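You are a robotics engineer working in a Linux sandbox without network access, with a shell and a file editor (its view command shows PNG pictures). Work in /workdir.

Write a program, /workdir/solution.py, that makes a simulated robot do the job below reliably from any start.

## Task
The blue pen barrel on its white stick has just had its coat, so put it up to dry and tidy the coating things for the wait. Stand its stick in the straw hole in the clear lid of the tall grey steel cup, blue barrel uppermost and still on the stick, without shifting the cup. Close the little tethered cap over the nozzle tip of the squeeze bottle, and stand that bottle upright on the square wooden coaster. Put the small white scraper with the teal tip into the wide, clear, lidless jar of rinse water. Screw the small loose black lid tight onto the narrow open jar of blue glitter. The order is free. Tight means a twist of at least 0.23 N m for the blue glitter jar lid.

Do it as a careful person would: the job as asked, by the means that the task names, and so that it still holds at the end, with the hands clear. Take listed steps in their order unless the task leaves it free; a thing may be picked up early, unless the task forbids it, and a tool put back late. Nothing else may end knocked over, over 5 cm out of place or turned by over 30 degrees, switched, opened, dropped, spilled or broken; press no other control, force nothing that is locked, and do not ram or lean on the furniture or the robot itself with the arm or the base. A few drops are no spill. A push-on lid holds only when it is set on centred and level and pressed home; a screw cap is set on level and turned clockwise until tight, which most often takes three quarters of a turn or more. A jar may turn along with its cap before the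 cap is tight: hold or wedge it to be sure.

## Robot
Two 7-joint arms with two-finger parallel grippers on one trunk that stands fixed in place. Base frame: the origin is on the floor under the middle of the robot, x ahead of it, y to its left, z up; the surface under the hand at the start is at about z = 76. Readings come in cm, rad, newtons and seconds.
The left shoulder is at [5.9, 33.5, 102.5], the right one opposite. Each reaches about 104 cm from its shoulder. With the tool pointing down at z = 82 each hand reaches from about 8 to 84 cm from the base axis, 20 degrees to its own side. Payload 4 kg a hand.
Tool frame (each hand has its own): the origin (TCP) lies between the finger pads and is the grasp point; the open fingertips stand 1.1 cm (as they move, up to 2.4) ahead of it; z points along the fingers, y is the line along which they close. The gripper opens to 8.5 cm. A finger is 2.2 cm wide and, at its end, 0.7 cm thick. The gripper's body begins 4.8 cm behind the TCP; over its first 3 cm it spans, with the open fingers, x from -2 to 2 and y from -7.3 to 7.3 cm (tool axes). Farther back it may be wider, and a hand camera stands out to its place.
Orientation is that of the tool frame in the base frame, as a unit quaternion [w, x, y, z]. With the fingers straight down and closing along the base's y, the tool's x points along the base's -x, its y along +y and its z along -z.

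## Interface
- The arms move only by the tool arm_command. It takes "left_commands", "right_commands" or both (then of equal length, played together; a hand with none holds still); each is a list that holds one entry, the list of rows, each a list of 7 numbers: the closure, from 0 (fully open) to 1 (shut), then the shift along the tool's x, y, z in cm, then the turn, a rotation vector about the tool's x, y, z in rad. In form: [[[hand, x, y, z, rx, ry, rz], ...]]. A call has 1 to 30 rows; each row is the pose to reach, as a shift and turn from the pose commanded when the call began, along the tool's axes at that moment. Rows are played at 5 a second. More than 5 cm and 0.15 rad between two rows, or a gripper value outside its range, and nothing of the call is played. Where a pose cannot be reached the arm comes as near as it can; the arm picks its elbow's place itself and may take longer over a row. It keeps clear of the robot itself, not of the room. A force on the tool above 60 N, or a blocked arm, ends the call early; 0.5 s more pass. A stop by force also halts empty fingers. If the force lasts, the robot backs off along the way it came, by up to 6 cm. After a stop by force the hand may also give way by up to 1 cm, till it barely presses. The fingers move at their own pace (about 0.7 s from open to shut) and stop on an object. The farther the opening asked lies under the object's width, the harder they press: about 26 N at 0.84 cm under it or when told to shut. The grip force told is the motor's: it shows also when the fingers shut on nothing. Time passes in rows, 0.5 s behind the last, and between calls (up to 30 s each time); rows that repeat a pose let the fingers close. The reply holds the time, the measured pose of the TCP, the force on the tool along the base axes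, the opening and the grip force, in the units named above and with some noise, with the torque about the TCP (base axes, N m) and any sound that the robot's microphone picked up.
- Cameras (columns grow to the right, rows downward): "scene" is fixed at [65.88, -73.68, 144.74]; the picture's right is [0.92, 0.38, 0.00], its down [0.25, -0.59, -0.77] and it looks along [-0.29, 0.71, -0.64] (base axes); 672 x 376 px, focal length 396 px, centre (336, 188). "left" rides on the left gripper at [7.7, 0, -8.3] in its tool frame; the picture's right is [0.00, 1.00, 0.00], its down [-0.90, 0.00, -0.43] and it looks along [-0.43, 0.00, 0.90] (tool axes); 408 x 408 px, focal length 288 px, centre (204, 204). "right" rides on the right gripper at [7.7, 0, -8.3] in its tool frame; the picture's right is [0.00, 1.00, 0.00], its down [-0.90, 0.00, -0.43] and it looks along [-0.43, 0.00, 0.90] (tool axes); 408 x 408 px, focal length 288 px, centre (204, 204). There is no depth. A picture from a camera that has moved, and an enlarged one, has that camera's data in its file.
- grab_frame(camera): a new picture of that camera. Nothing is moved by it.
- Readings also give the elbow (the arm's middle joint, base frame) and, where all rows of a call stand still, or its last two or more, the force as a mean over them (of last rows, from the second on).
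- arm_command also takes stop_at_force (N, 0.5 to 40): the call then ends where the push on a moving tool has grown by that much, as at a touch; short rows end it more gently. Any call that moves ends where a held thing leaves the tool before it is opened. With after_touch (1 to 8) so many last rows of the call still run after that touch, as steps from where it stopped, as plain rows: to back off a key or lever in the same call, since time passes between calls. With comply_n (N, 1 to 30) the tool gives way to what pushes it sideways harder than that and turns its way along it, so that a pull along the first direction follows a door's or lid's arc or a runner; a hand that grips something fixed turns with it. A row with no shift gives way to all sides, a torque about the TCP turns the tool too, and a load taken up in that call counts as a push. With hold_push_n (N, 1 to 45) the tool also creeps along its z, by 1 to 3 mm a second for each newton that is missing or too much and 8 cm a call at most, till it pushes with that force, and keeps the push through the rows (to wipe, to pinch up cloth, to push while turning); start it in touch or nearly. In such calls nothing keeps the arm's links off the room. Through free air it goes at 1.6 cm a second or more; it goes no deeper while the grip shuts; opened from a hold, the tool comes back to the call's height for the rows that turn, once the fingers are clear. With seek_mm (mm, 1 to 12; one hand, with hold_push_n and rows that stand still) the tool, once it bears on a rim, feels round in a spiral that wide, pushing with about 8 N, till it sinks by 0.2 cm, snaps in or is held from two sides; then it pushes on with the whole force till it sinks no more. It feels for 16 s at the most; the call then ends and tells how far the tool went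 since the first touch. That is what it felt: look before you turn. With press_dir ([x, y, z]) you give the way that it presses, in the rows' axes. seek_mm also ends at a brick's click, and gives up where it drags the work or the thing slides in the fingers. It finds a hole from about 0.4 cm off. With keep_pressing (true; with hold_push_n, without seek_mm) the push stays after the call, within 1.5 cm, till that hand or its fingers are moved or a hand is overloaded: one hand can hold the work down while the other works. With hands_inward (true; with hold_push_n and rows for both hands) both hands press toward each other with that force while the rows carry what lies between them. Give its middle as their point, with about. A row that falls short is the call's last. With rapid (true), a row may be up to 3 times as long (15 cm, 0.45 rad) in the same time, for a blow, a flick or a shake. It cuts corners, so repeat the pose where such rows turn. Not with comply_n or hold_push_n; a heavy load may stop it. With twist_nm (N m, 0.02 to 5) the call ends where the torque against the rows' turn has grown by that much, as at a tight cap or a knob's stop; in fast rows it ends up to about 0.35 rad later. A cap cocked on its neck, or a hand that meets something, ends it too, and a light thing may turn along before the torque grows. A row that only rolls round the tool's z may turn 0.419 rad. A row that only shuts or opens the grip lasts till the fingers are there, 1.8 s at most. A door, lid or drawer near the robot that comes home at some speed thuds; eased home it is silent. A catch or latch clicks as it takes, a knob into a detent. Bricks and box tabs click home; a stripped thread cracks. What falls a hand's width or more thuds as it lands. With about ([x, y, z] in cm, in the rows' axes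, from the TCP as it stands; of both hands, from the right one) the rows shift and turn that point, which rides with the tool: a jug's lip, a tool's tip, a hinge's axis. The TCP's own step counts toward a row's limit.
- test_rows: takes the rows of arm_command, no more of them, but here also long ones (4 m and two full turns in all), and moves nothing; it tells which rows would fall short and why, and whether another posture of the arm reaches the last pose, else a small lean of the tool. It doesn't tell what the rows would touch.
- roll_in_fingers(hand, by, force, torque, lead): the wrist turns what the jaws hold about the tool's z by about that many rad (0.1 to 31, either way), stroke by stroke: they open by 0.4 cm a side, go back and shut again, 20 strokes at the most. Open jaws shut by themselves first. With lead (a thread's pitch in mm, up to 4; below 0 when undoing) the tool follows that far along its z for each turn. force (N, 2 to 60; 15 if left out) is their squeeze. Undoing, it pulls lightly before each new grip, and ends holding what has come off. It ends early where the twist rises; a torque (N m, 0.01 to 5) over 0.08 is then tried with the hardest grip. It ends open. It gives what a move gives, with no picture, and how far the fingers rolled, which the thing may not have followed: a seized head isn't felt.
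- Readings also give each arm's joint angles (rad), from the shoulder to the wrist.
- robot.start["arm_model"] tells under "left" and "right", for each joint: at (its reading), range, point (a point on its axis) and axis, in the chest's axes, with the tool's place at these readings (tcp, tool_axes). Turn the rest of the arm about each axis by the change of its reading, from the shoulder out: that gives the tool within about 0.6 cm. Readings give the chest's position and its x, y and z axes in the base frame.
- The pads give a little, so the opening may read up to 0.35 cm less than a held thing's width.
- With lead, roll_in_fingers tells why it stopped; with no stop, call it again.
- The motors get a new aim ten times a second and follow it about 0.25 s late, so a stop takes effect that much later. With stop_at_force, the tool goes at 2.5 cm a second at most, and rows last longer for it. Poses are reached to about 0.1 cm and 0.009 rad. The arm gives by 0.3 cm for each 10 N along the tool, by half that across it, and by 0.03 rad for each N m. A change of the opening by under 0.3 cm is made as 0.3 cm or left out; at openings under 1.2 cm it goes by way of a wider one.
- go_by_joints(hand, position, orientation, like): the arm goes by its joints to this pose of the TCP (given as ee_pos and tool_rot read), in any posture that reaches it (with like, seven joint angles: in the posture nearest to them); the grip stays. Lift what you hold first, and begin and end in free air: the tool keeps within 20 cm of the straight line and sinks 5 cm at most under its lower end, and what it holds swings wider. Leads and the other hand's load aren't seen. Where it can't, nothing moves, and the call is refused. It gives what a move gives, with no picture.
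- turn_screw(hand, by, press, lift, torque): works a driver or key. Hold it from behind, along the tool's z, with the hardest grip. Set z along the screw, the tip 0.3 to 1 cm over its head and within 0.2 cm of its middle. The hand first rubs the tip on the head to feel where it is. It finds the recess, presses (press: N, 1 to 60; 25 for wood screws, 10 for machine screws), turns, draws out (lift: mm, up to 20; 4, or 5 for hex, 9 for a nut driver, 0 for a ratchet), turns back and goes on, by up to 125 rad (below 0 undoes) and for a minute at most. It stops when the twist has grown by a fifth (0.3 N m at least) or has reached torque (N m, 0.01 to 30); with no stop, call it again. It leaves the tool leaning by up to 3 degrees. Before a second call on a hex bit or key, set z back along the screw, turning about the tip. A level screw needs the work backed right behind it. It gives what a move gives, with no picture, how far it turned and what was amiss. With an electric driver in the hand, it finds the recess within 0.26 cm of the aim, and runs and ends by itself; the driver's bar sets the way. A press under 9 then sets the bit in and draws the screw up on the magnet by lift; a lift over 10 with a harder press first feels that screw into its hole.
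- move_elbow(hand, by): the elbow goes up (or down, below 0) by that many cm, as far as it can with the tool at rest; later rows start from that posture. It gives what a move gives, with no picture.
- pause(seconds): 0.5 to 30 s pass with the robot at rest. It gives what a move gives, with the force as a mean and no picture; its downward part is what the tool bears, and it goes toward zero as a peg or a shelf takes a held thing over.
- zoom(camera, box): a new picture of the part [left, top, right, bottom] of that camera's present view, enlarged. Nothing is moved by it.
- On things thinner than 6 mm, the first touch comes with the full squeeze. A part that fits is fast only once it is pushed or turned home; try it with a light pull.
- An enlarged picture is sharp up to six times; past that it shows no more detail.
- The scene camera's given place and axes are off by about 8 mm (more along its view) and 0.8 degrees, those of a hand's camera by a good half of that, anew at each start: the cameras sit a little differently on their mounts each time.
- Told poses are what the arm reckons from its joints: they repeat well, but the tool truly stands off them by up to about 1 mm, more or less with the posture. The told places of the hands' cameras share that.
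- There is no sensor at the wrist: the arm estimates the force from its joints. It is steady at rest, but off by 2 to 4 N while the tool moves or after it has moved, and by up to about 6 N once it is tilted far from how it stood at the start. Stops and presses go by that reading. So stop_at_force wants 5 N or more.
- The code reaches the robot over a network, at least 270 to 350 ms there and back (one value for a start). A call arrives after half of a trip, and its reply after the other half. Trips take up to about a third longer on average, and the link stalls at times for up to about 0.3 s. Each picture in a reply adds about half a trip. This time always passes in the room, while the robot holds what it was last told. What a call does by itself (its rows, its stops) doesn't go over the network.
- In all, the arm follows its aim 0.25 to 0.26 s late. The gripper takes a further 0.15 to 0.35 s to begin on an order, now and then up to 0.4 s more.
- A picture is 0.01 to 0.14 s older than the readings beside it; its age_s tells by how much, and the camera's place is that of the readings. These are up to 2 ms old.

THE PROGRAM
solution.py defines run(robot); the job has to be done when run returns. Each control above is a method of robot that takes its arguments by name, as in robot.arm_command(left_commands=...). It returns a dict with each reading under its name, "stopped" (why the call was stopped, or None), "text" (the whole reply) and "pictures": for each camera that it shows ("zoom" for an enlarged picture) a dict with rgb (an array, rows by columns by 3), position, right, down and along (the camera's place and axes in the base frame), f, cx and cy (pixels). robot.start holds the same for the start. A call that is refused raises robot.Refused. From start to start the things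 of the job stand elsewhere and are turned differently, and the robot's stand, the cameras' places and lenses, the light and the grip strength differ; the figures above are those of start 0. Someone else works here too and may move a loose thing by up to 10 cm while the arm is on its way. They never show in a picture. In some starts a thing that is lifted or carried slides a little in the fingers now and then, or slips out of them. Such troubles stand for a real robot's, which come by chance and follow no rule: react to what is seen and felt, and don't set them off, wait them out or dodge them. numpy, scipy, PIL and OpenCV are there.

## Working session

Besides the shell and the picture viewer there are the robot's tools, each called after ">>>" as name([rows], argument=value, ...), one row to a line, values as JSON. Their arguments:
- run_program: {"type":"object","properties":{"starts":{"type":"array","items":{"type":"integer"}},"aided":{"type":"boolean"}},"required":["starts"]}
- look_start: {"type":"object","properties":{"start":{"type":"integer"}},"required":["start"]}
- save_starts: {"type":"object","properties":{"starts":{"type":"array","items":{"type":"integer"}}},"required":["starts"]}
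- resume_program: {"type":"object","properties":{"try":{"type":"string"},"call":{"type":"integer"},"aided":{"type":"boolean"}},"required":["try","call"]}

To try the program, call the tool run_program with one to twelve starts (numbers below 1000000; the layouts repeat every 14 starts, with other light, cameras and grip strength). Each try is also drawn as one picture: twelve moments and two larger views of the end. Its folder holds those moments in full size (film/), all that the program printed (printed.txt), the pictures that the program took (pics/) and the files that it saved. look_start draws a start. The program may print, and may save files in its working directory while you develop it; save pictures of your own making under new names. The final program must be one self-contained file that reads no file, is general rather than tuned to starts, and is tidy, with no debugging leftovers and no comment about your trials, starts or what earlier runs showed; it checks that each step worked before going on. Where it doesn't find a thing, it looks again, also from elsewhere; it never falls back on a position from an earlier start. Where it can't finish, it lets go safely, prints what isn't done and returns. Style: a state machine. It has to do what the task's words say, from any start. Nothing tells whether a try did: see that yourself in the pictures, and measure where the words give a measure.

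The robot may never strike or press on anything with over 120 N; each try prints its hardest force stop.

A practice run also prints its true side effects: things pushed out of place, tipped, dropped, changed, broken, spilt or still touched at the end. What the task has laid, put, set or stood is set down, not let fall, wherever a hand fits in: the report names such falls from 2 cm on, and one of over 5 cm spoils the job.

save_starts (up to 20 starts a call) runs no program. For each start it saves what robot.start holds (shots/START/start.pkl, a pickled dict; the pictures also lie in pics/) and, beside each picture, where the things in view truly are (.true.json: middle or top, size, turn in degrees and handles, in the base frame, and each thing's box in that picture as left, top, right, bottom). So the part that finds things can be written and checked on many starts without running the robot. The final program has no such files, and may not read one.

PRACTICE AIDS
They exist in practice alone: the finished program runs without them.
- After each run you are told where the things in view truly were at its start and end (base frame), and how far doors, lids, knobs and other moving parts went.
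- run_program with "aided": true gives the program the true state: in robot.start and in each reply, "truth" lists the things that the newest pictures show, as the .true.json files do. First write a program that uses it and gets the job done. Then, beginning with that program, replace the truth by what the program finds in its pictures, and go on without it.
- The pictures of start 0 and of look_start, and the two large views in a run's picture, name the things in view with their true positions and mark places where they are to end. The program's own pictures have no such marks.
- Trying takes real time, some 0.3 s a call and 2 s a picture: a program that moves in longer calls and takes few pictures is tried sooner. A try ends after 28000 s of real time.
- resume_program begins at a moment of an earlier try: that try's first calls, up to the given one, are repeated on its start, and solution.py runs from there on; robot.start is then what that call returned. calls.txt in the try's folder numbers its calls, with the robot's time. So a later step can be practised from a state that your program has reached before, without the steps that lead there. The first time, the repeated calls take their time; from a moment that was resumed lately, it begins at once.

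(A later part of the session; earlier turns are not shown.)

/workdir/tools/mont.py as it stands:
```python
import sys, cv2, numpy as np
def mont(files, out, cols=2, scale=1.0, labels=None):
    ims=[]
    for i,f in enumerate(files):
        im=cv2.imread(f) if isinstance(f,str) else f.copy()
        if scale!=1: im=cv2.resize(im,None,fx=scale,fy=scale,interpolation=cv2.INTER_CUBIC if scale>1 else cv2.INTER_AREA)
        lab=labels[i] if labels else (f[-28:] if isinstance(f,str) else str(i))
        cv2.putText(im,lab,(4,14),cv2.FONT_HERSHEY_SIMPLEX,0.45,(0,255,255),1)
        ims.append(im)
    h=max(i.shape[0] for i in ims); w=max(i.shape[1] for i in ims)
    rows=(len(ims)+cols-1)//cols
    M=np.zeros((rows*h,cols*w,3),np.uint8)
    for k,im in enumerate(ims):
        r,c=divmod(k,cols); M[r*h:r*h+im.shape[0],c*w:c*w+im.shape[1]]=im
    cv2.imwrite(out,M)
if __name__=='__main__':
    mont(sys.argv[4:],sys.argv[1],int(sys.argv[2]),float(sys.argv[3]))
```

```bash
cd /workdir && head -c 29000 src/e_job.py
```

```text
# ---------------------------------------------------------------- what is known of the bench

class Bench:
    """The latest sighting of each thing, and the ways to get a new one."""

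    THINGS = (STAND, CUP, WATER_JAR, GLITTER_JAR, COASTER, BOTTLE, LID, SCRAPER, PEN)
    VIEWS = ((40, -6, -75, 50), (66, 3, -25, 62), (36, 10, -45, 85), (36, 42, 10, 85))

    def __init__(self, rig):
        self.rig, self.seen, self.surveys = rig, {}, 0

    def __getitem__(self, thing):
        if thing not in self.seen:
            raise Trouble(f"the {thing.name} is not to be seen")
        return self.seen[thing]

    def note(self, thing, seen):
        self.seen[thing] = seen
        self.rig.standing[thing.name] = [(*seen.place[:2], radius, seen.place[2] + height) for radius, height in thing.body]
        return seen

    def forget(self, thing):
        self.seen.pop(thing, None)
        self.rig.standing.pop(thing.name, None)

    def survey(self):
        """Look over the whole bench with both hands, each time from somewhat other places."""
        rig, pictures = self.rig, []
        rng = np.random.default_rng(self.surveys)
        rig.standing["anything"] = [(220.0, 0.0, 200.0, ROOF)]
        try:
            for arm in rig.arms:
                arm.other.park()
                own = [] if self.surveys else [rig.first[arm.side]]
                for x, y, azimuth, dip in self.VIEWS + min(self.surveys, 1) * rng.uniform(-1, 1, (4, 4)) * (5, 7, 15, 5):
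                    own += rig.look(arm, np.array([x, y * arm.sign, TABLE]), azimuth * arm.sign * DEG, dip * DEG, 48, leeway=40 * DEG)
                rig.lenses[arm.side].calibrate(own)
                pictures += own
        finally:
            del rig.standing["anything"]
        self.surveys += 1
        for thing in self.THINGS:
            seen = thing.find(pictures)
            if seen and thing is BOTTLE and COASTER in self.seen and apart(seen.place, self[COASTER].place) < 5.5:
                seen = thing.find(pictures, seen.place, 2.0, TABLE + COASTER_HEIGHT)
            if seen:
                self.note(thing, seen)
            else:
                self.seen.pop(thing, None)
        if STAND in self.seen:
            rig.back_limit = self[STAND].place[0] + 5

    def pictures_of(self, arm, target, views, distance, radius=np.inf):
        """Pictures of a place; a view is (degrees round from the arm's side of it, degrees of dip)."""
        straight = bearing(target - arm.shoulder)
        return [picture for swing, dip in views
                for picture in self.rig.look(arm, target, straight + arm.sign * swing * DEG, dip * DEG, distance, radius)]

    def locate(self, thing, arm):
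        """Look for a thing where it was; if it is gone from there, look round that place from more sides."""
        last, pictures = self[thing], []
        height = max((height for _, height in thing.body), default=0.0)
        for swing, distance in ((0, 34), (-45, 44), (45, 44)):
            pictures += self.pictures_of(arm, last.place + 0.6 * height * UP, [(swing, 72 - 1.2 * height)], distance)
            seen = pictures and thing.refind(pictures, last)
            if not seen and len(pictures) > 1:
                seen = thing.find(pictures, last.place, 14.0)
            if seen:
                return self.note(thing, seen)
        raise Trouble(f"the {thing.name} is not where it was")

    def confirm(self, thing, arm):
        """From where the hand is: a new sighting of the thing, the last one if the hand hides it, or None if it is gone."""
        last, picture = self[thing], self.rig.grab(arm)
        if picture.sees(last.place + last.shape.edges[:, :3] @ last.frame.T).mean() < 0.25:
            return last
        return thing.refind([picture], last)


class Held:
    """A thing in a hand: its pose in the tool frame, and the way back to where it was taken."""

    def __init__(self, arm, thing, seen):
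        self.arm, self.thing, self.shape, self.width = arm, thing, seen.shape, arm.width
        self.place, self.frame = arm.to_tool(seen.place) * (1, 0, 1), arm.frame.T @ seen.frame
        if thing.mark:
            self.frame = turn_between(self.frame[:, 0], self.frame[:, 0] * (1, 0, 1)) @ self.frame
        self.taken_at, self.lifted_posture = arm.place, arm.posture

    @property
    def balls(self):
        return self.thing.balls(self.place, self.frame)

    def tool_pose(self, place, frame):
        """The tool's pose that gives the thing this pose."""
        tool = frame @ self.frame.T
        return place - tool @ self.place, tool

    def righted(self, axis, direction):
        """The thing's frame after the least turn that points one of its axes in a direction."""
        frame = self.arm.frame @ self.frame
        return turn_between(frame[:, axis], direction) @ frame

    def remeasure(self, pictures):
        """See how the thing lies in the fingers now, for it may have slid or swung."""
        pads = np.array([0, 0, fingertip_reach(self.width) - 0.6])

        def posing(guesses):
            swung = Rotation.from_rotvec(guesses[:, 3:]).as_matrix()
            return self.arm.to_base(pads + swung @ (self.place - pads) + guesses[:, :3]), self.arm.frame @ swung @ self.frame

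        guesses = dots(np.arange(-8, 9) * 0.25, (-0.2, 0, 0.2), np.arange(-3, 4) * 0.25, 0, np.arange(-24, 25, 2) * DEG, 0)
        seen = self.shape.fit(pictures, posing, guesses, (0.25, 0.15, 0.25, 0.5 * DEG, 2 * DEG, 0.5 * DEG), 0.2)
        if seen.score > 0.6 * seen.shape.sure:
            self.place, self.frame = self.arm.to_tool(seen.place), self.arm.frame.T @ seen.frame


def pinch_pose(spot, frame, width):
    """The tool pose in which the lowest part of the fingertips, shut to this width, is at the spot."""
    corner = -PAD_HALF_WIDTH * np.clip(frame[2, 0] * 1e3, -1, 1)
    return spot - frame @ (corner, 0, fingertip_reach(width)), frame


def raised(pose, up, back=0.0):
    """A pose moved up, and back along the fingers."""
    return pose[0] + up * UP - back * pose[1][:, 2], pose[1]


# ---------------------------------------------------------------- the chores
# A state is a method that acts, checks the outcome and returns the next state, or None when its chore is done.

class Chore:
    """One part of the job. Its states begin with `find`; `is_done` looks whether its goal holds."""

    goal = ""

    def __init__(self, bench):
        self.bench, self.rig = bench, bench.rig
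        self.arm = None
        self.done, self.failures = False, 0

    def nearer_arm(self, thing):
        arm = min(self.rig.arms, key=lambda arm: apart(arm.shoulder, self.bench[thing].place))
        arm.other.park()
        return arm

    def plan_with_carry(self, thing, options, costs, opening, placings):
        """The grasp that costs least together with its best placing; `placings(arm, place, frame, **rules)` plans those."""
        seen, plans = self.bench[thing], []
        for arm in self.rig.arms:
            away = arm.other.balls(arm.other.parked_posture)
            for plan in arm.plans(options, costs, width=opening, touching=[thing.name], other=away)[:4]:
                tool_place, tool = plan.poses[-1]
                place, frame = (seen.place - tool_place) @ tool, tool.T @ seen.frame
                onward = placings(arm, place, frame, start=plan.postures[0], load=thing.balls(place, frame), width=opening, other=away)
                if onward:
                    plan.cost += onward[0].cost
                    plans.append(plan)
        return cheapest(plans, f"take the {thing.name} to its place")

    def grasp(self, thing, plan, opening, width, squeeze=FULL_OPEN):
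        """Go in by the plan and grip, looking on the way; the thing's sighting, or None if it was no longer there."""
        arm, planned = plan.arm, self.bench[thing]
        arm.jaws(opening)
        arm.fly(plan.postures[0])
        seen = self.bench.confirm(thing, arm)
        if not seen:
            return None
        spin = seen.frame @ planned.frame.T
        poses = [(seen.place + spin @ (place - planned.place), spin @ frame) for place, frame in plan.poses]
        arm.way_out = poses[-2::-1]
        self.bench.note(thing, seen)
        arm.ease(*poses)
        last = self.bench.confirm(thing, arm)
        if not last or apart(last.place, seen.place) > 0.7:
            arm.back_out()
            return None
        arm.jaws(width + 0.4, rows=3)
        arm.jaws(max(0.0, width - squeeze), rows=3)
        if abs(arm.width - width) > 0.45 or arm.reading("finger_force") < 3:
            raise Trouble(f"the fingers missed the {thing.name}")
        return seen

    def pick_up(self, thing, plan, opening, width, lift, **squeeze):
        """Grasp and lift; whether the thing was there."""
        seen = self.grasp(thing, plan, opening, width, **squeeze)
        if seen:
            self.arm = arm = plan.arm
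            arm.held = Held(arm, thing, seen)
            self.bench.forget(thing)
            arm.move(arm.place + lift * UP, step=min(1.5, lift / 5))
            self.check_grip()
            arm.held.lifted_posture, arm.way_out = arm.posture, []
        return bool(seen)

    def check_grip(self):
        if not self.arm.grips:
            raise Trouble(f"the {self.arm.held.thing.name} slipped out of the fingers")

    def watch(self, target, focus, views, distance, radius):
        """The free hand measures the held thing and its target; whether the target is still there."""
        pictures = self.bench.pictures_of(self.arm.other, focus, views, distance, radius)
        self.check_grip()
        seen = target.refind(pictures or [self.rig.grab(self.arm)], self.bench[target])
        if seen:
            self.bench.note(target, seen)
            self.arm.held.remeasure(pictures if len(pictures) > 1 else pictures + [self.rig.grab(self.arm)])
        else:
            self.bench.locate(target, self.arm.other)
        return bool(seen)


class RinseScraper(Chore):
    goal = "put the scraper into the jar of rinse water"

    def find(self):
        self.bench.locate(SCRAPER, self.nearer_arm(SCRAPER))
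        return self.pick

    def pick(self):
        scraper = self.bench[SCRAPER]
        spot = at_height(scraper.point(-4.5, 0, 0), TABLE + 0.17)
        ways = [(pitch, flipped) for pitch in (55, 66, 77) for flipped in (False, True)]
        poses = [pinch_pose(spot, tool_frame(scraper.azimuth, pitch * DEG, flipped), 2.2) for pitch, flipped in ways]
        plan = self.plan_with_carry(SCRAPER, [[raised(pose, 9), pose] for pose in poses],
                                    [0.03 * abs(pitch - 68) + 1.0 * flipped for pitch, flipped in ways], 4.4, self.placings)
        plan.arm.other.park()
        return self.carry if self.pick_up(SCRAPER, plan, 4.4, 2.15, lift=9) else self.find

    def placings(self, arm, place, frame, **rules):
        """Plans that hold the scraper, teal tip down, over the jar and then in it."""
        middle = self.bench[WATER_JAR].point(0, 0, 5.8)
        ways = [(azimuth, lean) for azimuth in circle(20) for lean in (-12, 0, 12)]
        tools = [turn(UP, azimuth) @ turn((0, 1, 0), (90 + lean) * DEG) @ frame.T for azimuth, lean in ways]
        poses = [(middle - tool @ place, tool) for tool in tools]
        return arm.plans([[raised(pose, 12), pose] for pose in poses], [0.01 * abs(lean + 12) for _, lean in ways],
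                         touching=[WATER_JAR.name], **rules)

    def carry(self):
        self.arm.other.park()
        held = self.arm.held
        self.arm.fly(cheapest(self.placings(self.arm, held.place, held.frame), "reach the water jar").postures[0])
        self.check_grip()
        return self.aim

    def aim(self):
        there = self.watch(WATER_JAR, self.bench[WATER_JAR].point(0, 0, 11), [(0, 35)], 36, 13)
        return self.sink if there else self.carry

    def sink(self):
        arm, jar = self.arm, self.bench[WATER_JAR]
        frame = arm.frame @ arm.held.frame
        if frame[2, 0] > -np.cos(16 * DEG):
            frame = arm.held.righted(0, -UP)
        pose = arm.held.tool_pose(jar.point(0, 0, 5.8), frame)
        arm.way_out = [raised(pose, 11)]
        arm.ease(raised(pose, 11), raised(pose, 1.4))
        arm.lower(pose[0][2] - 0.6)
        arm.let_go(1.2)
        arm.way_out = [raised((arm.place, arm.frame), 2, back=2), raised(pose, 10, back=4)]
        arm.back_out()
        return self.check

    def check(self):
        if not self.is_done(self.arm):
            raise Trouble("the scraper does not show in the jar")

    def is_done(self, arm):
        jar = self.bench[WATER_JAR]
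        inside = np.vstack([jar.place + ring(radius, z, 16)[:, :3] for radius in (0.8, 1.8, 2.7) for z in (1.0, 2.0, 3.0)])
        for view in ((0, 80), (-50, 45), (50, 45)):
            for picture in self.bench.pictures_of(arm, jar.point(0, 0, 4), [view], 30, 9):
                teal = picture.layer("teal", 0.2 * picture.scale(jar.place))
                if picture.sample(teal, picture.project(inside)).max() > 0.15:
                    return True
        return False


class CloseGlitterJar(Chore):
    goal = "screw the black lid tight onto the glitter jar"

    TORQUE = 0.4
    LEAST_TURN = 3.6
    SEATED = TABLE + JAR_HEIGHT - 0.68
    STROKE = 32 * DEG

    def __init__(self, bench):
        super().__init__(bench)
        self.holder, self.turned = None, 0.0

    def find(self):
        arm = self.nearer_arm(GLITTER_JAR)
        if self.bench.locate(GLITTER_JAR, arm).shape is LIDDED_JAR:
            jar = self.bench[GLITTER_JAR]
            pictures = self.bench.pictures_of(arm, jar.point(0, 0, JAR_HEIGHT), [(-40, 65), (40, 65)], 24, 6)
            lid = LID.find(pictures, jar.place, 2.5, self.SEATED)
            if lid:
                self.bench.note(LID, lid)
        else:
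            self.turned = 0.0
            self.bench.locate(LID, self.nearer_arm(LID))
        return self.hold

    def lid_grasps(self, arm, **rules):
        lid = self.bench[LID]
        poses = [pinch_pose(lid.point(0, 0, 0.17), tool_frame(azimuth, 90 * DEG), 4.7) for azimuth in circle(15)]
        return arm.plans([[raised(pose, self.lift()), pose] for pose in poses], width=7.0, margin=0.3,
                         touching=[GLITTER_JAR.name] * int(lid.place[2] > TABLE + 3), **rules)

    def lift(self):
        return TABLE + JAR_HEIGHT + 5 - self.bench[LID].place[2]

    def turnings(self, arm, **rules):
        """Plans that come down on the jar with room for the strokes of the wrist."""
        top = at_height(self.bench[GLITTER_JAR].place, self.SEATED + fingertip_reach(4.7))
        options = [[(top + up * UP, tool_frame(azimuth + share * self.STROKE, 90 * DEG)) for up, share in ((6, 1), (0, 1), (0, 0), (0, -1))]
                   for azimuth in circle(10)]
        return arm.plans(options, width=7.0, margin=0.2, touching=[GLITTER_JAR.name], **rules)

    def hold(self):
        """One hand grips the jar low down from the side, so that the other can still fetch the lid and turn it."""
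        jar, plans = self.bench[GLITTER_JAR], []
        ways = [(azimuth, *way) for azimuth in circle(10)
                for way in ((17, False, 4.0), (21, False, 3.7), (26, False, 3.2), (36, True, 3.5), (42, True, 2.8))]
        poses = [raised((jar.point(0, 0, z), tool_frame(azimuth, pitch * DEG, flipped)), 0, back=1.0) for azimuth, pitch, flipped, z in ways]
        for arm in self.rig.arms:
            for plan in arm.plans([[raised(pose, 10, back=2), pose] for pose in poses], [0.03 * way[1] for way in ways], width=6.4,
                                  touching=[GLITTER_JAR.name], other=arm.other.balls(arm.other.parked_posture))[:8]:
                holding = arm.balls(plan.postures[-1], width=4.0)
                grasps, turnings = self.lid_grasps(arm.other, other=holding), self.turnings(arm.other, other=holding)
                if grasps and turnings:
                    plan.cost += grasps[0].cost + 2 * turnings[0].cost
                    plans.append(plan)
        plan = cheapest(plans, "hold the glitter jar")
        plan.arm.other.park()
        seen = self.grasp(GLITTER_JAR, plan, 6.4, 4.0)
        if not seen:
            return self.find
        self.holder, self.arm = plan.arm, plan.arm.other
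        seen.place = self.holder.to_base(self.holder.to_tool(seen.place) * (1, 0, 1))
        return self.pick

    def pick(self):
        plans = self.lid_grasps(self.arm)[:8]
        for plan in plans:
            plan.cost += min((onward.cost for onward in self.turnings(self.arm, start=plan.postures[0])), default=99)
        lid = self.bench[LID]
        if lid.place[2] > TABLE + 3 and apart(lid.place, self.bench[GLITTER_JAR].place) < 0.35:
            plan = cheapest(self.turnings(self.arm), "turn the lid")
            plan.poses = plan.poses[:2]
            if self.grasp(LID, plan, 7.0, 4.7):
                return self.tighten
        elif self.pick_up(LID, cheapest(plans, "take the lid"), 7.0, 4.7, self.lift()):
            return self.carry
        self.bench.locate(LID, self.arm)
        return self.pick

    def carry(self):
        self.arm.fly(cheapest(self.turnings(self.arm), "turn the lid").postures[0])
        self.check_grip()
        return self.seat

    def seat(self):
        arm, jar = self.arm, self.bench[GLITTER_JAR]
        arm.way_out = [(arm.place, arm.frame)]
        arm.ease(arm.held.tool_pose(jar.point(0, 0, JAR_HEIGHT + 1.3), arm.held.righted(2, UP)))
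        self.check_grip()
        arm.held.remeasure([self.rig.grab(arm), self.rig.grab(self.holder)])
        pose = arm.held.tool_pose(at_height(jar.place, self.SEATED), arm.held.righted(2, UP))
        arm.ease(raised(pose, 1.4))
        arm.lower(pose[0][2] - 0.6, step=0.1)
        if arm.place[2] > pose[0][2] + 0.3:
            arm.play([[arm.closure, 0, 0, 0, 0, 0, 0]] * 5, hold_push_n=8, seek_mm=7)
        self.check_grip()
        if arm.place[2] > pose[0][2] + 0.4:
            arm.back_out()
            return self.seat
        arm.held, self.turned = None, 0.0
        return self.tighten

    def tighten(self):
        reply = self.rig.call("roll_in_fingers", hand=self.arm.side, by=6.0, force=20, torque=self.TORQUE, lead=3.0)
        self.arm.closure = 1 - self.arm.width / FULL_OPEN
        self.turned += float(reply["fingers rolled"])
        if not reply["stopped"]:
            return self.tighten
        if "torque asked" not in reply["stopped"] or self.turned < self.LEAST_TURN:
            raise Trouble(f"the lid stuck before it was home: {reply['stopped']}")
        return self.release

    def release(self):
        self.arm.jaws(7.0)
        self.arm.back_out()
        self.arm.park()
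        self.holder.let_go(2.4)
        self.holder.back_out()
        return self.check

    def check(self):
        if not self.is_done(self.holder):
            raise Trouble("the lid does not show on the jar")

    def is_done(self, arm):
        jar = self.bench[GLITTER_JAR]
        seen = GLITTER_JAR.find(self.bench.pictures_of(arm, jar.point(0, 0, 4), [(0, 50)], 30, 10), jar.place, 1.5)
        return bool(seen) and self.bench.note(GLITTER_JAR, seen).shape is LIDDED_JAR


class CapBottle(Chore):
    goal = "close the tip cap of the squeeze bottle"

    # Where the flank of the shut fingers meets the strap on its way up and over: (distance from the axis, height).
    SWEEP = ((4.6, 16.5), (3.76, 17.85), (3.3, 18.6), (2.73, 19.15), (2.05, 19.35), (1.2, 19.35))

    def __init__(self, bench):
        super().__init__(bench)
        self.cap, self.sweeps = None, 0

    def find(self):
        self.arm = self.nearer_arm(BOTTLE)
        self.bench.locate(BOTTLE, self.arm)
        return self.check

    def check(self):
        if self.is_done(self.arm):
            return None
        return self.sweep if self.cap else self.find

    def is_done(self, arm):
        bottle = self.bench[BOTTLE]
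        pictures = self.bench.pictures_of(arm, bottle.point(0, 0, 18), [(-35, 35), (0, 70), (30, 35)], 24, 4.8)
        nozzle = NOZZLE.find(pictures, bottle.place, 1.0, bottle.place[2]) if len(pictures) > 1 else None
        self.cap = nozzle and find_tip_cap(pictures, nozzle)
        if self.cap:
            bottle.place = nozzle.place
        return bool(self.cap) and self.cap.frame[2, 2] > np.cos(7 * DEG)

    def sweep(self):
        bottle = self.bench[BOTTLE]
        outward = bearing(self.cap.frame[:, 1]) - 90 * DEG
        stations = np.array(self.SWEEP)
        stations[-1, 0] -= 0.15 * min(self.sweeps, 2)
        spots = [bottle.place + distance * heading(outward) + height * UP for distance, height in stations]
        options, costs = [], []
        for skew, roll, side in dots((0, -15, 15, -30, 30, -45, 45), (0, -25, 25, -50, 50, -70, 70), (1, -1)):
            frame = tool_frame(outward + skew * DEG, 90 * DEG, flipped=side > 0) @ turn((1, 0, 0), roll * DEG)
            flank = frame @ (side * PAD_HALF_WIDTH, 0, fingertip_reach(0) - 1.2)
            poses = [(spot - flank, frame) for spot in spots]
            options.append([raised(poses[0], 8), *poses])
            costs.append(0.03 * abs(skew) + 0.012 * abs(roll) + 0.5 * (side < 0))
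        plan = cheapest([plan for arm in self.rig.arms for plan in arm.plans(
            options, costs, width=0.0, touching=[BOTTLE.name], other=arm.other.balls(arm.other.parked_posture))[:1]], "reach the tip cap")
        self.arm = arm = plan.arm
        arm.other.park()
        arm.jaws(0.0)
        arm.fly(plan.postures[0])
        seen = self.bench.confirm(BOTTLE, arm)
        if not seen or apart(seen.place, bottle.place) > 0.6:
            return self.find
        arm.way_out = [plan.poses[0]]
        arm.ease(plan.poses[1])
        arm.ease(*plan.poses[2:], step=0.2)
        self.sweeps += 1
        clear = (arm.place + 1.5 * heading(outward), arm.frame)
        arm.way_out = [clear, raised(clear, 7)]
        arm.back_out()
        arm.jaws(FULL_OPEN)
        return self.check


class ShelveBottle(Chore):
    goal = "stand the squeeze bottle on the coaster"

    LIFT = 2.4

    def find(self):
        arm = self.nearer_arm(BOTTLE)
        if self.is_done(arm):
            return None
        self.bench.locate(BOTTLE, arm)
        return self.pick

    def pick(self):
        bottle = self.bench[BOTTLE]
        poses = [raised((bottle.point(0, 0, 11), tool_frame(azimuth, pitch * DEG)), 0, back=0.2)
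                 for azimuth in circle(15) for pitch in (18, 26)]
        options = [[(place - 9 * heading(bearing(frame[:, 2])) + 4 * UP, frame), (place, frame)] for place, frame in poses]
        plan = self.plan_with_carry(BOTTLE, options, 0.0, FULL_OPEN, self.placings)
        plan.arm.other.park()
        return self.carry if self.pick_up(BOTTLE, plan, FULL_OPEN, 6.05, self.LIFT, squeeze=0.7) else self.find

    def placings(self, arm, place, frame, **rules):
        """Plans that carry the bottle, upright and low, from where the hand has it onto the coaster."""
        start, tool = (arm.to_base(place), arm.frame) if arm.held else (self.bench[BOTTLE].place, frame.T)
        goal = self.bench[COASTER].place
        swings = np.array([0, -20, 20, -40, 40]) * DEG
        options = [[(at_height(start + share * (goal - start), TABLE + self.LIFT) - turn(UP, share * swing) @ tool @ place,
                     turn(UP, share * swing) @ tool) for share in np.linspace(0, 1, 4)] for swing in swings]
        return arm.plans([poses + [raised(poses[-1], 0, back=8)] for poses in options], 0.5 * np.abs(swings), touching=[BOTTLE.name], **rules)

    def carry(self):
        arm = self.arm
        arm.other.park()
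        poses = cheapest(self.placings(arm, arm.held.place, arm.held.frame), "reach the coaster").poses
        arm.way_out.insert(0, (arm.place, arm.frame))
        arm.ease(*poses[1:-1])
        self.check_grip()
        return self.aim

    def aim(self):
        there = self.watch(COASTER, self.bench[COASTER].point(0, 0, 8), [(0, 35)], 38, 15)
        return self.set_down if there else self.carry

    def set_down(self):
        arm = self.arm
        foot = self.bench[COASTER].point(0, 0, COASTER_HEIGHT)
        pose = arm.held.tool_pose(foot, arm.held.righted(2, UP))
        arm.ease((at_height(pose[0], max(arm.place[2], pose[0][2] + 0.8)), pose[1]))
        if not arm.lower(pose[0][2] - 1.0, step=0.12):
            raise Trouble("the bottle found no coaster under it")
        self.bench.note(BOTTLE, Sighting(arm.held.shape, foot, np.eye(3), 1.0))
        arm.let_go(FULL_OPEN - arm.width)
        arm.way_out = [raised((arm.place, arm.frame), 1, back=9)]
        arm.back_out()
        return self.check

    def check(self):
        if not self.is_done(self.arm.other):
            raise Trouble("the bottle does not show on the coaster")

    def is_done(self, arm):
        last = self.bench[COASTER]
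        pictures = self.bench.pictures_of(arm, last.point(0, 0, 7), [(0, 45)], 38)
        coaster = COASTER.refind(pictures, last)
        coaster = self.bench.note(COASTER, coaster) if coaster else self.bench.locate(COASTER, arm)
        if apart(self.bench[BOTTLE].place, coaster.place) > 3:
            return False
        bottle = BOTTLE.find(pictures, coaster.place, 4.0, TABLE + COASTER_HEIGHT)
        return bool(bottle) and apart(self.bench.note(BOTTLE, bottle).place, coaster.place) < 1.8


class StandPen(Chore):
    goal = "stand the pen's stick in the straw hole of the cup"

    DEPTH = 9.3

    def find(self):
        self.bench.locate(PEN, self.nearer_arm(PEN))
        return self.pick

    def pick(self):
        """Only the bare stick is gripped, well short of the wet barrel."""
        pen = self.bench[PEN]
        frames = [tool_frame(pen.azimuth + np.pi, 80 * DEG, flipped) for flipped in (True, False)]
        poses = [pinch_pose(at_height(pen.point(PAD_HALF_WIDTH, 0, 0), TABLE + 0.22), frame, 0.7) for frame in frames]
        plan = self.plan_with_carry(PEN, [[raised(pose, 13), pose] for pose in poses], (0.0, 1.5), 3.0, self.placings)
        plan.arm.other.park()
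        return self.carry if self.pick_up(PEN, plan, 3.0, 0.65, lift=13) else self.find

    def placings(self, arm, place, frame, **rules):
        """Plans that hold the stick upright over the hole, then in it, and then draw the hand back."""
        grip = self.bench[CUP].point(0, 0, HOLE_HEIGHT - self.DEPTH + STICK_GRIP)
        tools = [turn(UP, azimuth) @ turn((0, 1, 0), -90 * DEG) @ frame.T for azimuth in circle(10)]
        poses = [(grip - tool @ place, tool) for tool in tools]
        return arm.plans([[raised(pose, self.DEPTH + 5), pose, raised(pose, 1, back=5)] for pose in poses], touching=[CUP.name], **rules)

    def carry(self):
        self.arm.other.park()
        held = self.arm.held
        self.arm.fly(cheapest(self.placings(self.arm, held.place, held.frame), "reach the cup").postures[0])
        self.check_grip()
        return self.aim

    def aim(self):
        there = self.watch(CUP, self.bench[CUP].point(0, 0, HOLE_HEIGHT + 9), [(-35, 25), (35, 25)], 32, 14)
        return self.insert if there else self.carry

    def insert(self):
        arm, cup = self.arm, self.bench[CUP]
        pose = arm.held.tool_pose(cup.point(0, 0, HOLE_HEIGHT + STICK_GRIP), arm.held.righted(0, UP))
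        arm.way_out = [raised(pose, 5)]
        arm.ease(raised(pose, 4), raised(pose, 1.5))
        arm.lower(max(pose[0][2] - self.DEPTH - 0.6, cup.place[2] + 19.6), step=0.3)
        self.check_grip()
        if arm.place[2] > pose[0][2] - 0.7 * self.DEPTH:
            arm.back_out()
            return self.aim
        arm.let_go(0.8)
        arm.jaws(5.5, rows=4)
        arm.way_out = [raised((arm.place, arm.frame), 1, back=7)]
        arm.back_out()
        return self.check

    def check(self):
        self.keep_clear()
        if not self.is_done(self.arm.other):
            raise Trouble("the pen does not show upright in the cup")

    def keep_clear(self):
        self.rig.standing[PEN.name] = [(*self.bench[CUP].place[:2], 2.5, TABLE + 39)]

    def is_done(self, arm):
        hole = self.bench[CUP].point(0, 0, HOLE_HEIGHT)

        def posing(guesses):
            frames = Rotation.from_rotvec(guesses * (1, 1, 0)).as_matrix() @ turn((0, 1, 0), -90 * DEG)
            return hole + frames[:, :, 0] * guesses[:, 2:], frames

        leans = np.arange(-20, 21, 2) * DEG
        guesses = dots(leans, leans, STICK_GRIP - self.DEPTH + np.arange(-2, 5) * 0.5)
        pictures = self.bench.pictures_of(arm, hole + 9 * UP, [(20, 25)], 34, 15)
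        return bool(pictures) and PEN.shapes[0].fit(pictures, posing, guesses, (2 * DEG, 2 * DEG, 0.5), 0.3).sure


# ---------------------------------------------------------------- the job

class Job:
    """The state machine: survey, then the states of each chore in turn, and `recover` after any trouble."""

    TRIES = 5
    VISITS = 5

    def __init__(self, robot):
        self.rig = Rig(robot)
        self.bench = Bench(self.rig)
        self.chores = [kind(self.bench) for kind in 
```

```bash
cd /workdir && tail -c +28800 src/e_job.py; echo ------; cat dev/trace.py; echo -----; cat dev/mock.py; echo -----; cat dev/data.py; echo ----; cat dev/e5.py; ls runs/008_start8; cat shots/0/pics/*scene*.true.json | head -c 3000
```

```text
ter any trouble."""

    TRIES = 5
    VISITS = 5

    def __init__(self, robot):
        self.rig = Rig(robot)
        self.bench = Bench(self.rig)
        self.chores = [kind(self.bench) for kind in (RinseScraper, CloseGlitterJar, CapBottle, ShelveBottle, StandPen)]
        self.chore, self.visits = self.chores[0], Counter()

    def run(self):
        state = self.survey
        while state != self.report:
            try:
                self.visits[state] += 1
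                if self.visits[state] > self.VISITS:
                    raise Trouble(f"no headway in state '{state.__name__}'")
                state = state() or self.chore_done
            except (Trouble, self.rig.robot.Refused) as trouble:
                print(f"Trouble in '{state.__name__}' ({self.chore.goal}): {trouble}")
                self.chore.failures += 1
                state = self.recover if self.visits[self.recover] < 3 else self.report
        self.report()

    def survey(self):
        self.bench.survey()
        return self.choose

    def choose(self):
        waiting = [chore for chore in self.chores if not chore.done and chore.failures < self.TRIES]
        if not waiting:
            return self.stand_clear
        self.chore = waiting[0]
        self.visits.clear()
        return self.chore.find

    def chore_done(self):
        self.chore.done = True
        return self.choose

    def recover(self):
        """Put back what is held, open the hands and draw them out, the upper one first; then look anew."""
        for arm in sorted(self.rig.arms, key=lambda arm: -arm.place[2]):
            if arm.grips:
                self.put_back(arm)
            elif arm.way_out and arm.width > 0.3:
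                arm.let_go(2.2)
            arm.held = None
            arm.back_out()
            arm.park()
        return self.survey

    def put_back(self, arm):
        arm.back_out()
        if apart(arm.place, arm.held.taken_at) > 1:
            arm.fly(arm.held.lifted_posture)
        arm.lower(arm.held.taken_at[2] - 0.1, step=0.4)
        arm.let_go(2.2)
        arm.way_out = [raised((arm.place, arm.frame), 2, back=9)]

    def stand_clear(self):
        for arm in self.rig.arms:
            arm.park()
        return self.report

    def report(self):
        for chore in self.chores:
            print(f"{'Done' if chore.done else 'NOT DONE'}: {chore.goal}")


def run(robot):
    Job(robot).run()
------
# ---- development tracing (not part of the final program)
import pickle, time
np.set_printoptions(precision=2, suppress=True, linewidth=220)
TRUTH={}; PICS=[]; NCALL=[0]; TAG=['']; WATCH=[]; _LOG=open('trace.txt','w')
def log(*a): print(*a,file=_LOG,flush=True)
def _short(t):
    return f"{t['name'][-9:]}:{t.get('centre')}"+(f" now={t['now']}" if 'now' in t else '')+(f" y{t['yaw']} t{t.get('tilt')}" if 'yaw' in t else '')
_call=Rig.call
def _traced(self, control, **kw):
    NCALL[0]+=1
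    try: r=_call(self, control, **kw)
    except self.robot.Refused as e:
        log(f'[{NCALL[0]}] {control} REFUSED',e); raise
    for t in r.get('truth',[]): TRUTH[t['name']]=dict(t,n=NCALL[0])
    seen=[_short(t) for t in r.get('truth',[]) if t['name'] in WATCH]
    if 'left_ee_pos' in r:
        sides=[kw['hand']] if 'hand' in kw else [s for s in ('left','right') if f'{s}_commands' in kw] or ['left','right']
        extra=[l for l in r['text'].split('\n') if not l.startswith(('left_','right_','chest','clock','left joints','right joints'))]
        opts={k:v for k,v in kw.items() if k not in('left_commands','right_commands','hand','position','orientation','like')}
        for s in sides:
            a=getattr(self,s)
            log(f"[{NCALL[0]} t={r['clock']}] {control[:3]} {s[0]} p={a.place} F={a.reading('wrist_force')} T={a.reading('ft_torque')} w={a.width} gf={a.reading('finger_force')}"
                  +(f" dq={np.abs(a.posture-kw['like']).max():.2f}" if 'like' in kw else ''),opts or '',[e.split('; the commanded')[0] for e in extra] or '',*seen)
    else: log(f"[{NCALL[0]}] {control} {kw.get('camera','')} #{len(PICS)}",*seen)
    return r
Rig.call=_traced
_pic=Rig.picture
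def _kept(self,data,camera):
    p=_pic(self,data,camera); p.n=NCALL[0]; p.tag=TAG[0]; p.truth=dict(TRUTH)
    p.hands={a.side:(a.place,a.frame,a.width) for a in self.arms}
    PICS.append(p); return p
Rig.picture=_kept
def dump(rig):
    out=[dict(data={k:(v if k!='rgb' else cv2.imencode('.png',np.ascontiguousarray(v,np.uint8))[1]) for k,v in p.data.items()},camera=p.lens.name,balls=p.robot_balls,n=p.n,tag=p.tag,truth=p.truth,hands=p.hands) for p in PICS]
    pickle.dump(dict(pics=out,mounts={k:l.mount for k,l in rig.lenses.items()},truth=TRUTH),open('dump.pkl','wb'))
def truth_start(robot):
    for t in robot.start.get('truth',[]): TRUTH[t['name']]=dict(t,n=0)
def T(name,key='centre'): return np.array(TRUTH[name][key],float)
def truth_obstacles(rig):
    rig.standing={'cup':(*(T('clear cup lid')[:2]-[0,.4]),5.2,94.0),'bottle':(*T('squeeze bottle')[:2],3.3,96.3),
                  'water jar':(*T('rinse water jar')[:2],3.6,85.0),'glitter jar':(*T('blue glitter jar')[:2],2.3,84.0)}
-----
"""Kinematic stand-in for planning tests: no physics, blank pictures."""
import pickle, numpy as np, sys
sys.path.insert(0,'/workdir/dev')
from lib0 import Chain, Rot
class Mock:
    class Refused(Exception): pass
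    def __init__(s,n):
        import json
        s.start=pickle.load(open(f'/workdir/shots/{n}/start.pkl','rb'))
        s.start['truth']=json.load(open(f'/workdir/shots/{n}/pics/000_scene.true.json'))['things']
        s.ch={k:Chain(s.start['arm_model'][k],np.array(s.start['chest position'])) for k in('left','right')}
        s.q={k:np.array(s.start[f'{k}_joint angles']) for k in s.ch}; s.w={k:8.5 for k in s.ch}; s.t=0; s.npic=0
    def reply(s,**kw):
        r=dict(stopped=None,text='clock',clock=round(s.t,1),pictures={}); r['chest position']=s.start['chest position']
        for k in s.ch:
            p,R,_,_=s.ch[k].fk(s.q[k])
            r.update({f'{k}_ee_pos':p[0],f'{k}_tool_rot':Rot.from_matrix(R[0]).as_quat(scalar_first=True),f'{k}_joint angles':s.q[k].copy(),f'{k}_gripper_width':s.w[k],
                      f'{k}_wrist_force':[0,0,0],f'{k}_mean force':[0,0,0],f'{k}_ft_torque':[0,0,0],f'{k}_finger_force':0})
        r.update(kw); return r
    def go_by_joints(s,hand,position,orientation,like):
        s.t+=1+np.abs(s.q[hand]-like).max()/0.35; s.q[hand]=np.array(like); return s.reply()
    def roll_in_fingers(s,**kw): return s.reply()
    def pause(s,seconds): s.t+=seconds; return s.reply()
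    def test_rows(s,**kw): return dict(stopped=None,text='ok')
    def arm_command(s,**kw):
        for k in s.ch:
            if f'{k}_commands' in kw:
                rows=np.array(kw[f'{k}_commands'][0]); assert len(rows)<=30
                d=np.diff(np.vstack([np.zeros(7),rows]),axis=0)
                assert np.linalg.norm(d[:,1:4],axis=1).max()<=5 and np.linalg.norm(d[:,4:],axis=1).max()<=.419
                p,R,_,_=s.ch[k].fk(s.q[k])
                for r in rows:
                    q,ok=s.ch[k].ik(p[0]+R[0]@r[1:4],R[0]@Rot.from_rotvec(r[4:]).as_matrix(),s.q[k],margin=0); s.q[k]=q[0]; s.w[k]=8.5*(1-r[0])
                s.t+=1+.2*len(rows)
        return s.reply()
    def pic(s,camera):
        s.npic+=1
        if camera=='scene': return s.start['pictures']['scene']
        p,R,_,_=s.ch[camera].fk(s.q[camera]); p,R=p[0],R[0]
        return dict(position=p+R@[7.7,0,-8.33],right=R@[0,1,0],down=R@[-.9023,0,-.4312],along=R@[-.4312,0,.9023],f=287.8,cx=204,cy=204,rgb=np.zeros((408,408,3),np.uint8))
    def grab_frame(s,camera): return dict(stopped=None,text='',pictures={camera:s.pic(camera)})
    def zoom(s,camera,box): return dict(stopped=None,text='',pictures={'zoom':s.pic(camera)})
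if __name__=='__main__':
    import runpy,os
    os.chdir('/tmp'); m=runpy.run_path('/workdir/solution.py')
    for n in sys.argv[1:]: m['run'](Mock(int(n)))
-----
"""Load dumps with the classes of src/."""
import glob, pickle, sys, cv2, numpy as np
sys.path.insert(0,'/workdir/tools')
from mont import mont
np.set_printoptions(precision=2, suppress=True, linewidth=200)
_src='\n'.join(open(f).read() for f in sorted(glob.glob('/workdir/src/[a-d]*_*.py')))
open('/tmp/_all.py','w').write(_src)
exec(compile(_src,'/tmp/_all.py','exec'),globals())
def load(folder):
    d=pickle.load(open(f'/workdir/runs/{folder}/dump.pkl','rb'))
    out=[]; L={}
    for p in d['pics']:
        data=dict(p['data']); data['rgb']=cv2.imdecode(data['rgb'],cv2.IMREAD_COLOR)
        c=p['camera']
        if c not in L: L[c]=Lens(c,data['rgb']); L[c].mount=d['mounts'][c]
        q=Picture(data,L[c],p['balls']); q.camera=c; q.tag=p['tag']; q.truth=p['truth']; q.n=p['n']; q.hands=p['hands']
        out.append(q)
    return out,d
def bgr(p): return p.rgb[:,:,::-1].copy()
import util
def grid(p,o,ex,ey,xr,yr,s,step=1,lab=1):
    q=dict(position=p.place,right=p.axes[:,0],down=p.axes[:,1],along=p.axes[:,2],f=p.f,cx=p.centre[0]+.5,cy=p.centre[1]+.5,rgb=p.rgb)
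    return util.gridview(q,o,ex,ey,xr,yr,s,step,lab)
def load_cal(folder,cal):
    P,d=load(folder); m=load(cal)[1]['mounts']
    for p in P: p.remount(m[p.camera])
    return P,d
def true_pose(name,t):
    c=lambda n:np.array(t[n]['centre'],float)
    if name=='scraper':
        a=t['silicone scraper']['yaw']*DEG; return c('silicone scraper')-.5*heading(a+np.pi/2),a+3*DEG
    if name=='pen':
        a=(t['pen stick']['yaw']-90)*DEG; return c('pen stick')+9.5*heading(a),a
    if name=='cup': return c('clear cup lid')-[0,.4,0],None
    if name=='coaster': return c('wooden coaster'),t['wooden coaster']['yaw']*DEG
    return c({'water jar':'rinse water jar','glitter jar':'blue glitter jar','bottle':'squeeze bottle','black lid':'blue glitter jar lid'}[name]),None
----
def run(robot):
    truth_start(robot)
    import json
    start=dict(robot.start)
    rig=Rig(robot); rig.lenses={c:Lens(c,np.full((4,4,3),100)) for c in ('left','right','scene')}
    WATCH[:]=['blue glitter jar lid']
    arm=rig.left; arm.closure=1.0; rig.right.closure=1.0
    try:
        rig.grab('right'); p0=np.array([35.5,.4,86.3]); f=arm.frame
        for off in ((.15,0),(0,.25),(-.35,0),(0,-.5)):
            log('OFFSET',off); arm.move(p0+[*off,0],f,step=.5); arm.feel(-2*UP,5,step=.1)
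            if arm.place[2]>85.35:
                r=arm.play([[1,0,0,0,0,0,0]]*5,hold_push_n=8,seek_mm=6)
            arm.shift(UP*1.2,step=.3,stop_at_force=15)
        arm.move(p0,f,step=.5); arm.feel(-2*UP,5,step=.1)
        for by in (0.6,1.4,2.0):
            rig.call('roll_in_fingers',hand='left',by=by,force=20,torque=.33,lead=3.0); log('yaw',wrap(bearing(arm.frame[:,0])-bearing(f[:,0]))/DEG)
        arm.closure=1-arm.width/8.5; arm.move(arm.place,f); arm.jaws(0,3)
        for k in range(16):
            arm.play([[1,0,0,0,0,0,.04],[1,0,0,0,0,0,.08],[1,0,0,0,0,0,.08],[1,0,0,0,0,0,.08]]); log('yaw',wrap(bearing(arm.frame[:,0])-bearing(f[:,0]))/DEG,TRUTH['blue glitter jar']['yaw'],rig.right.reading('ft_torque'))
        rig.grab('right')
    finally: dump(rig)
calls.txt
dump.pkl
film
film.png
pics
printed.txt
solution.py
trace.txt
{"time_s": 0.0, "things": [{"name": "bottle tip cap", "centre": [60.4, -3.1, 94.4], "handles": [[60.5, -2.9, 94.9]], "moves": "turns", "axis": [-0.86, 0.51, 0.0], "pivot": [59.4, -4.7, 93.3], "now": 72.0, "shut_open": [0.0, 100.0], "box": [435, 160, 446, 173]}, {"name": "squeeze bottle", "centre": [59.0, -5.4, 84.2], "size": [6.1, 6.1, 16.2], "yaw": -107.0, "tilt": 0, "foot_top_z": [76.1, 92.3], "box": [407, 178, 444, 240]}, {"name": "wooden coaster", "centre": [70.9, 13.1, 76.5], "size": [10.0, 10.0, 0.8], "yaw": 70.0, "tilt": 0, "foot_top_z": [76.1, 76.9], "box": [455, 178, 508, 215]}, {"name": "silicone scraper", "centre": [24.2, -12.6, 76.5], "size": [10.8, 3.9, 1.0], "yaw": 53.0, "tilt": 0, "foot_top_z": [76.0, 77.0], "box": [257, 199, 295, 222]}, {"name": "rinse water jar", "centre": [29.5, 31.0, 80.5], "size": [7.2, 7.2, 9.0], "yaw": -160.0, "tilt": 0, "foot_top_z": [76.0, 85.0], "box": [346, 100, 370, 136]}, {"name": "blue glitter jar",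 "centre": [37.7, 14.6, 79.7], "size": [4.0, 4.0, 7.5], "yaw": 123.0, "tilt": 0, "foot_top_z": [76.0, 83.5], "box": [357, 138, 372, 160]}, {"name": "pen stick", "centre": [55.0, -28.2, 76.7], "size": [0.7, 0.7, 19.0], "yaw": 127.0, "tilt": 90, "foot_top_z": [76.4, 77.1], "box": [334, 291, 402, 308]}, {"name": "drying cup straw hole", "top": [43.0, -10.0, 83.9], "size": [1.2, 1.2], "yaw": -90.0}, {"name": "clear cup lid", "centre": [43.0, -9.6, 93.2], "size": [10.5, 9.6, 1.8], "yaw": -90.0, "tilt": 0, "foot_top_z": [92.3, 94.0], "box": [330, 151, 377, 181]}, {"name": "crumpled paper scrap", "centre": [40.2, -8.9, 89.0], "size": [1.9, 1.9, 1.9], "yaw": -51.0, "tilt": 114, "foot_top_z": [87.7, 90.3]}, {"name": "crumpled paper scrap", "centre": [41.8, -13.0, 88.6], "size": [2.0, 1.9, 1.9], "yaw": -119.0, "tilt": 120, "foot_top_z": [87.2, 90.1]}, {"name": "crumpled paper scrap", "centre": [41.8, -7.4, 89.1], "size": [2.0, 1.9, 2.0], "yaw": 116.0, "tilt": 19, "foot_top_z": [87.7, 90.5], "box": [347, 171, 355, 178]}, {"name": "crumpled paper scrap", "centre": [44.3, -12.9, 88.7], "size": [1.9, 1.9, 1.9], "yaw": -26.0, "tilt": 123, "foot_top_z": [87.1, 90.4]}, {"name": "crumpled paper scrap", "centre": [44.3, -7.1, 88.7], "size": [1.9, 1.9, 2.0], "yaw": -142.0, "tilt": 108, "foot_top_z": [87.2, 90.2]}, {"name": "crumpled paper scrap", "centre": [43.1, -13.2, 87.3], "size": [2.0, 1.9, 1.9], "yaw": 100.0, "tilt": 51, "foot_top_z": [85.8, 88.8]}, {"name": "crumpled paper scrap", "centre": [42.8, -6.8, 87.6], "size": [1.9, 1.9, 2.0], "yaw": 100.0, "tilt": 118, "foot_top_z": [85.9, 89.2]}]}
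```

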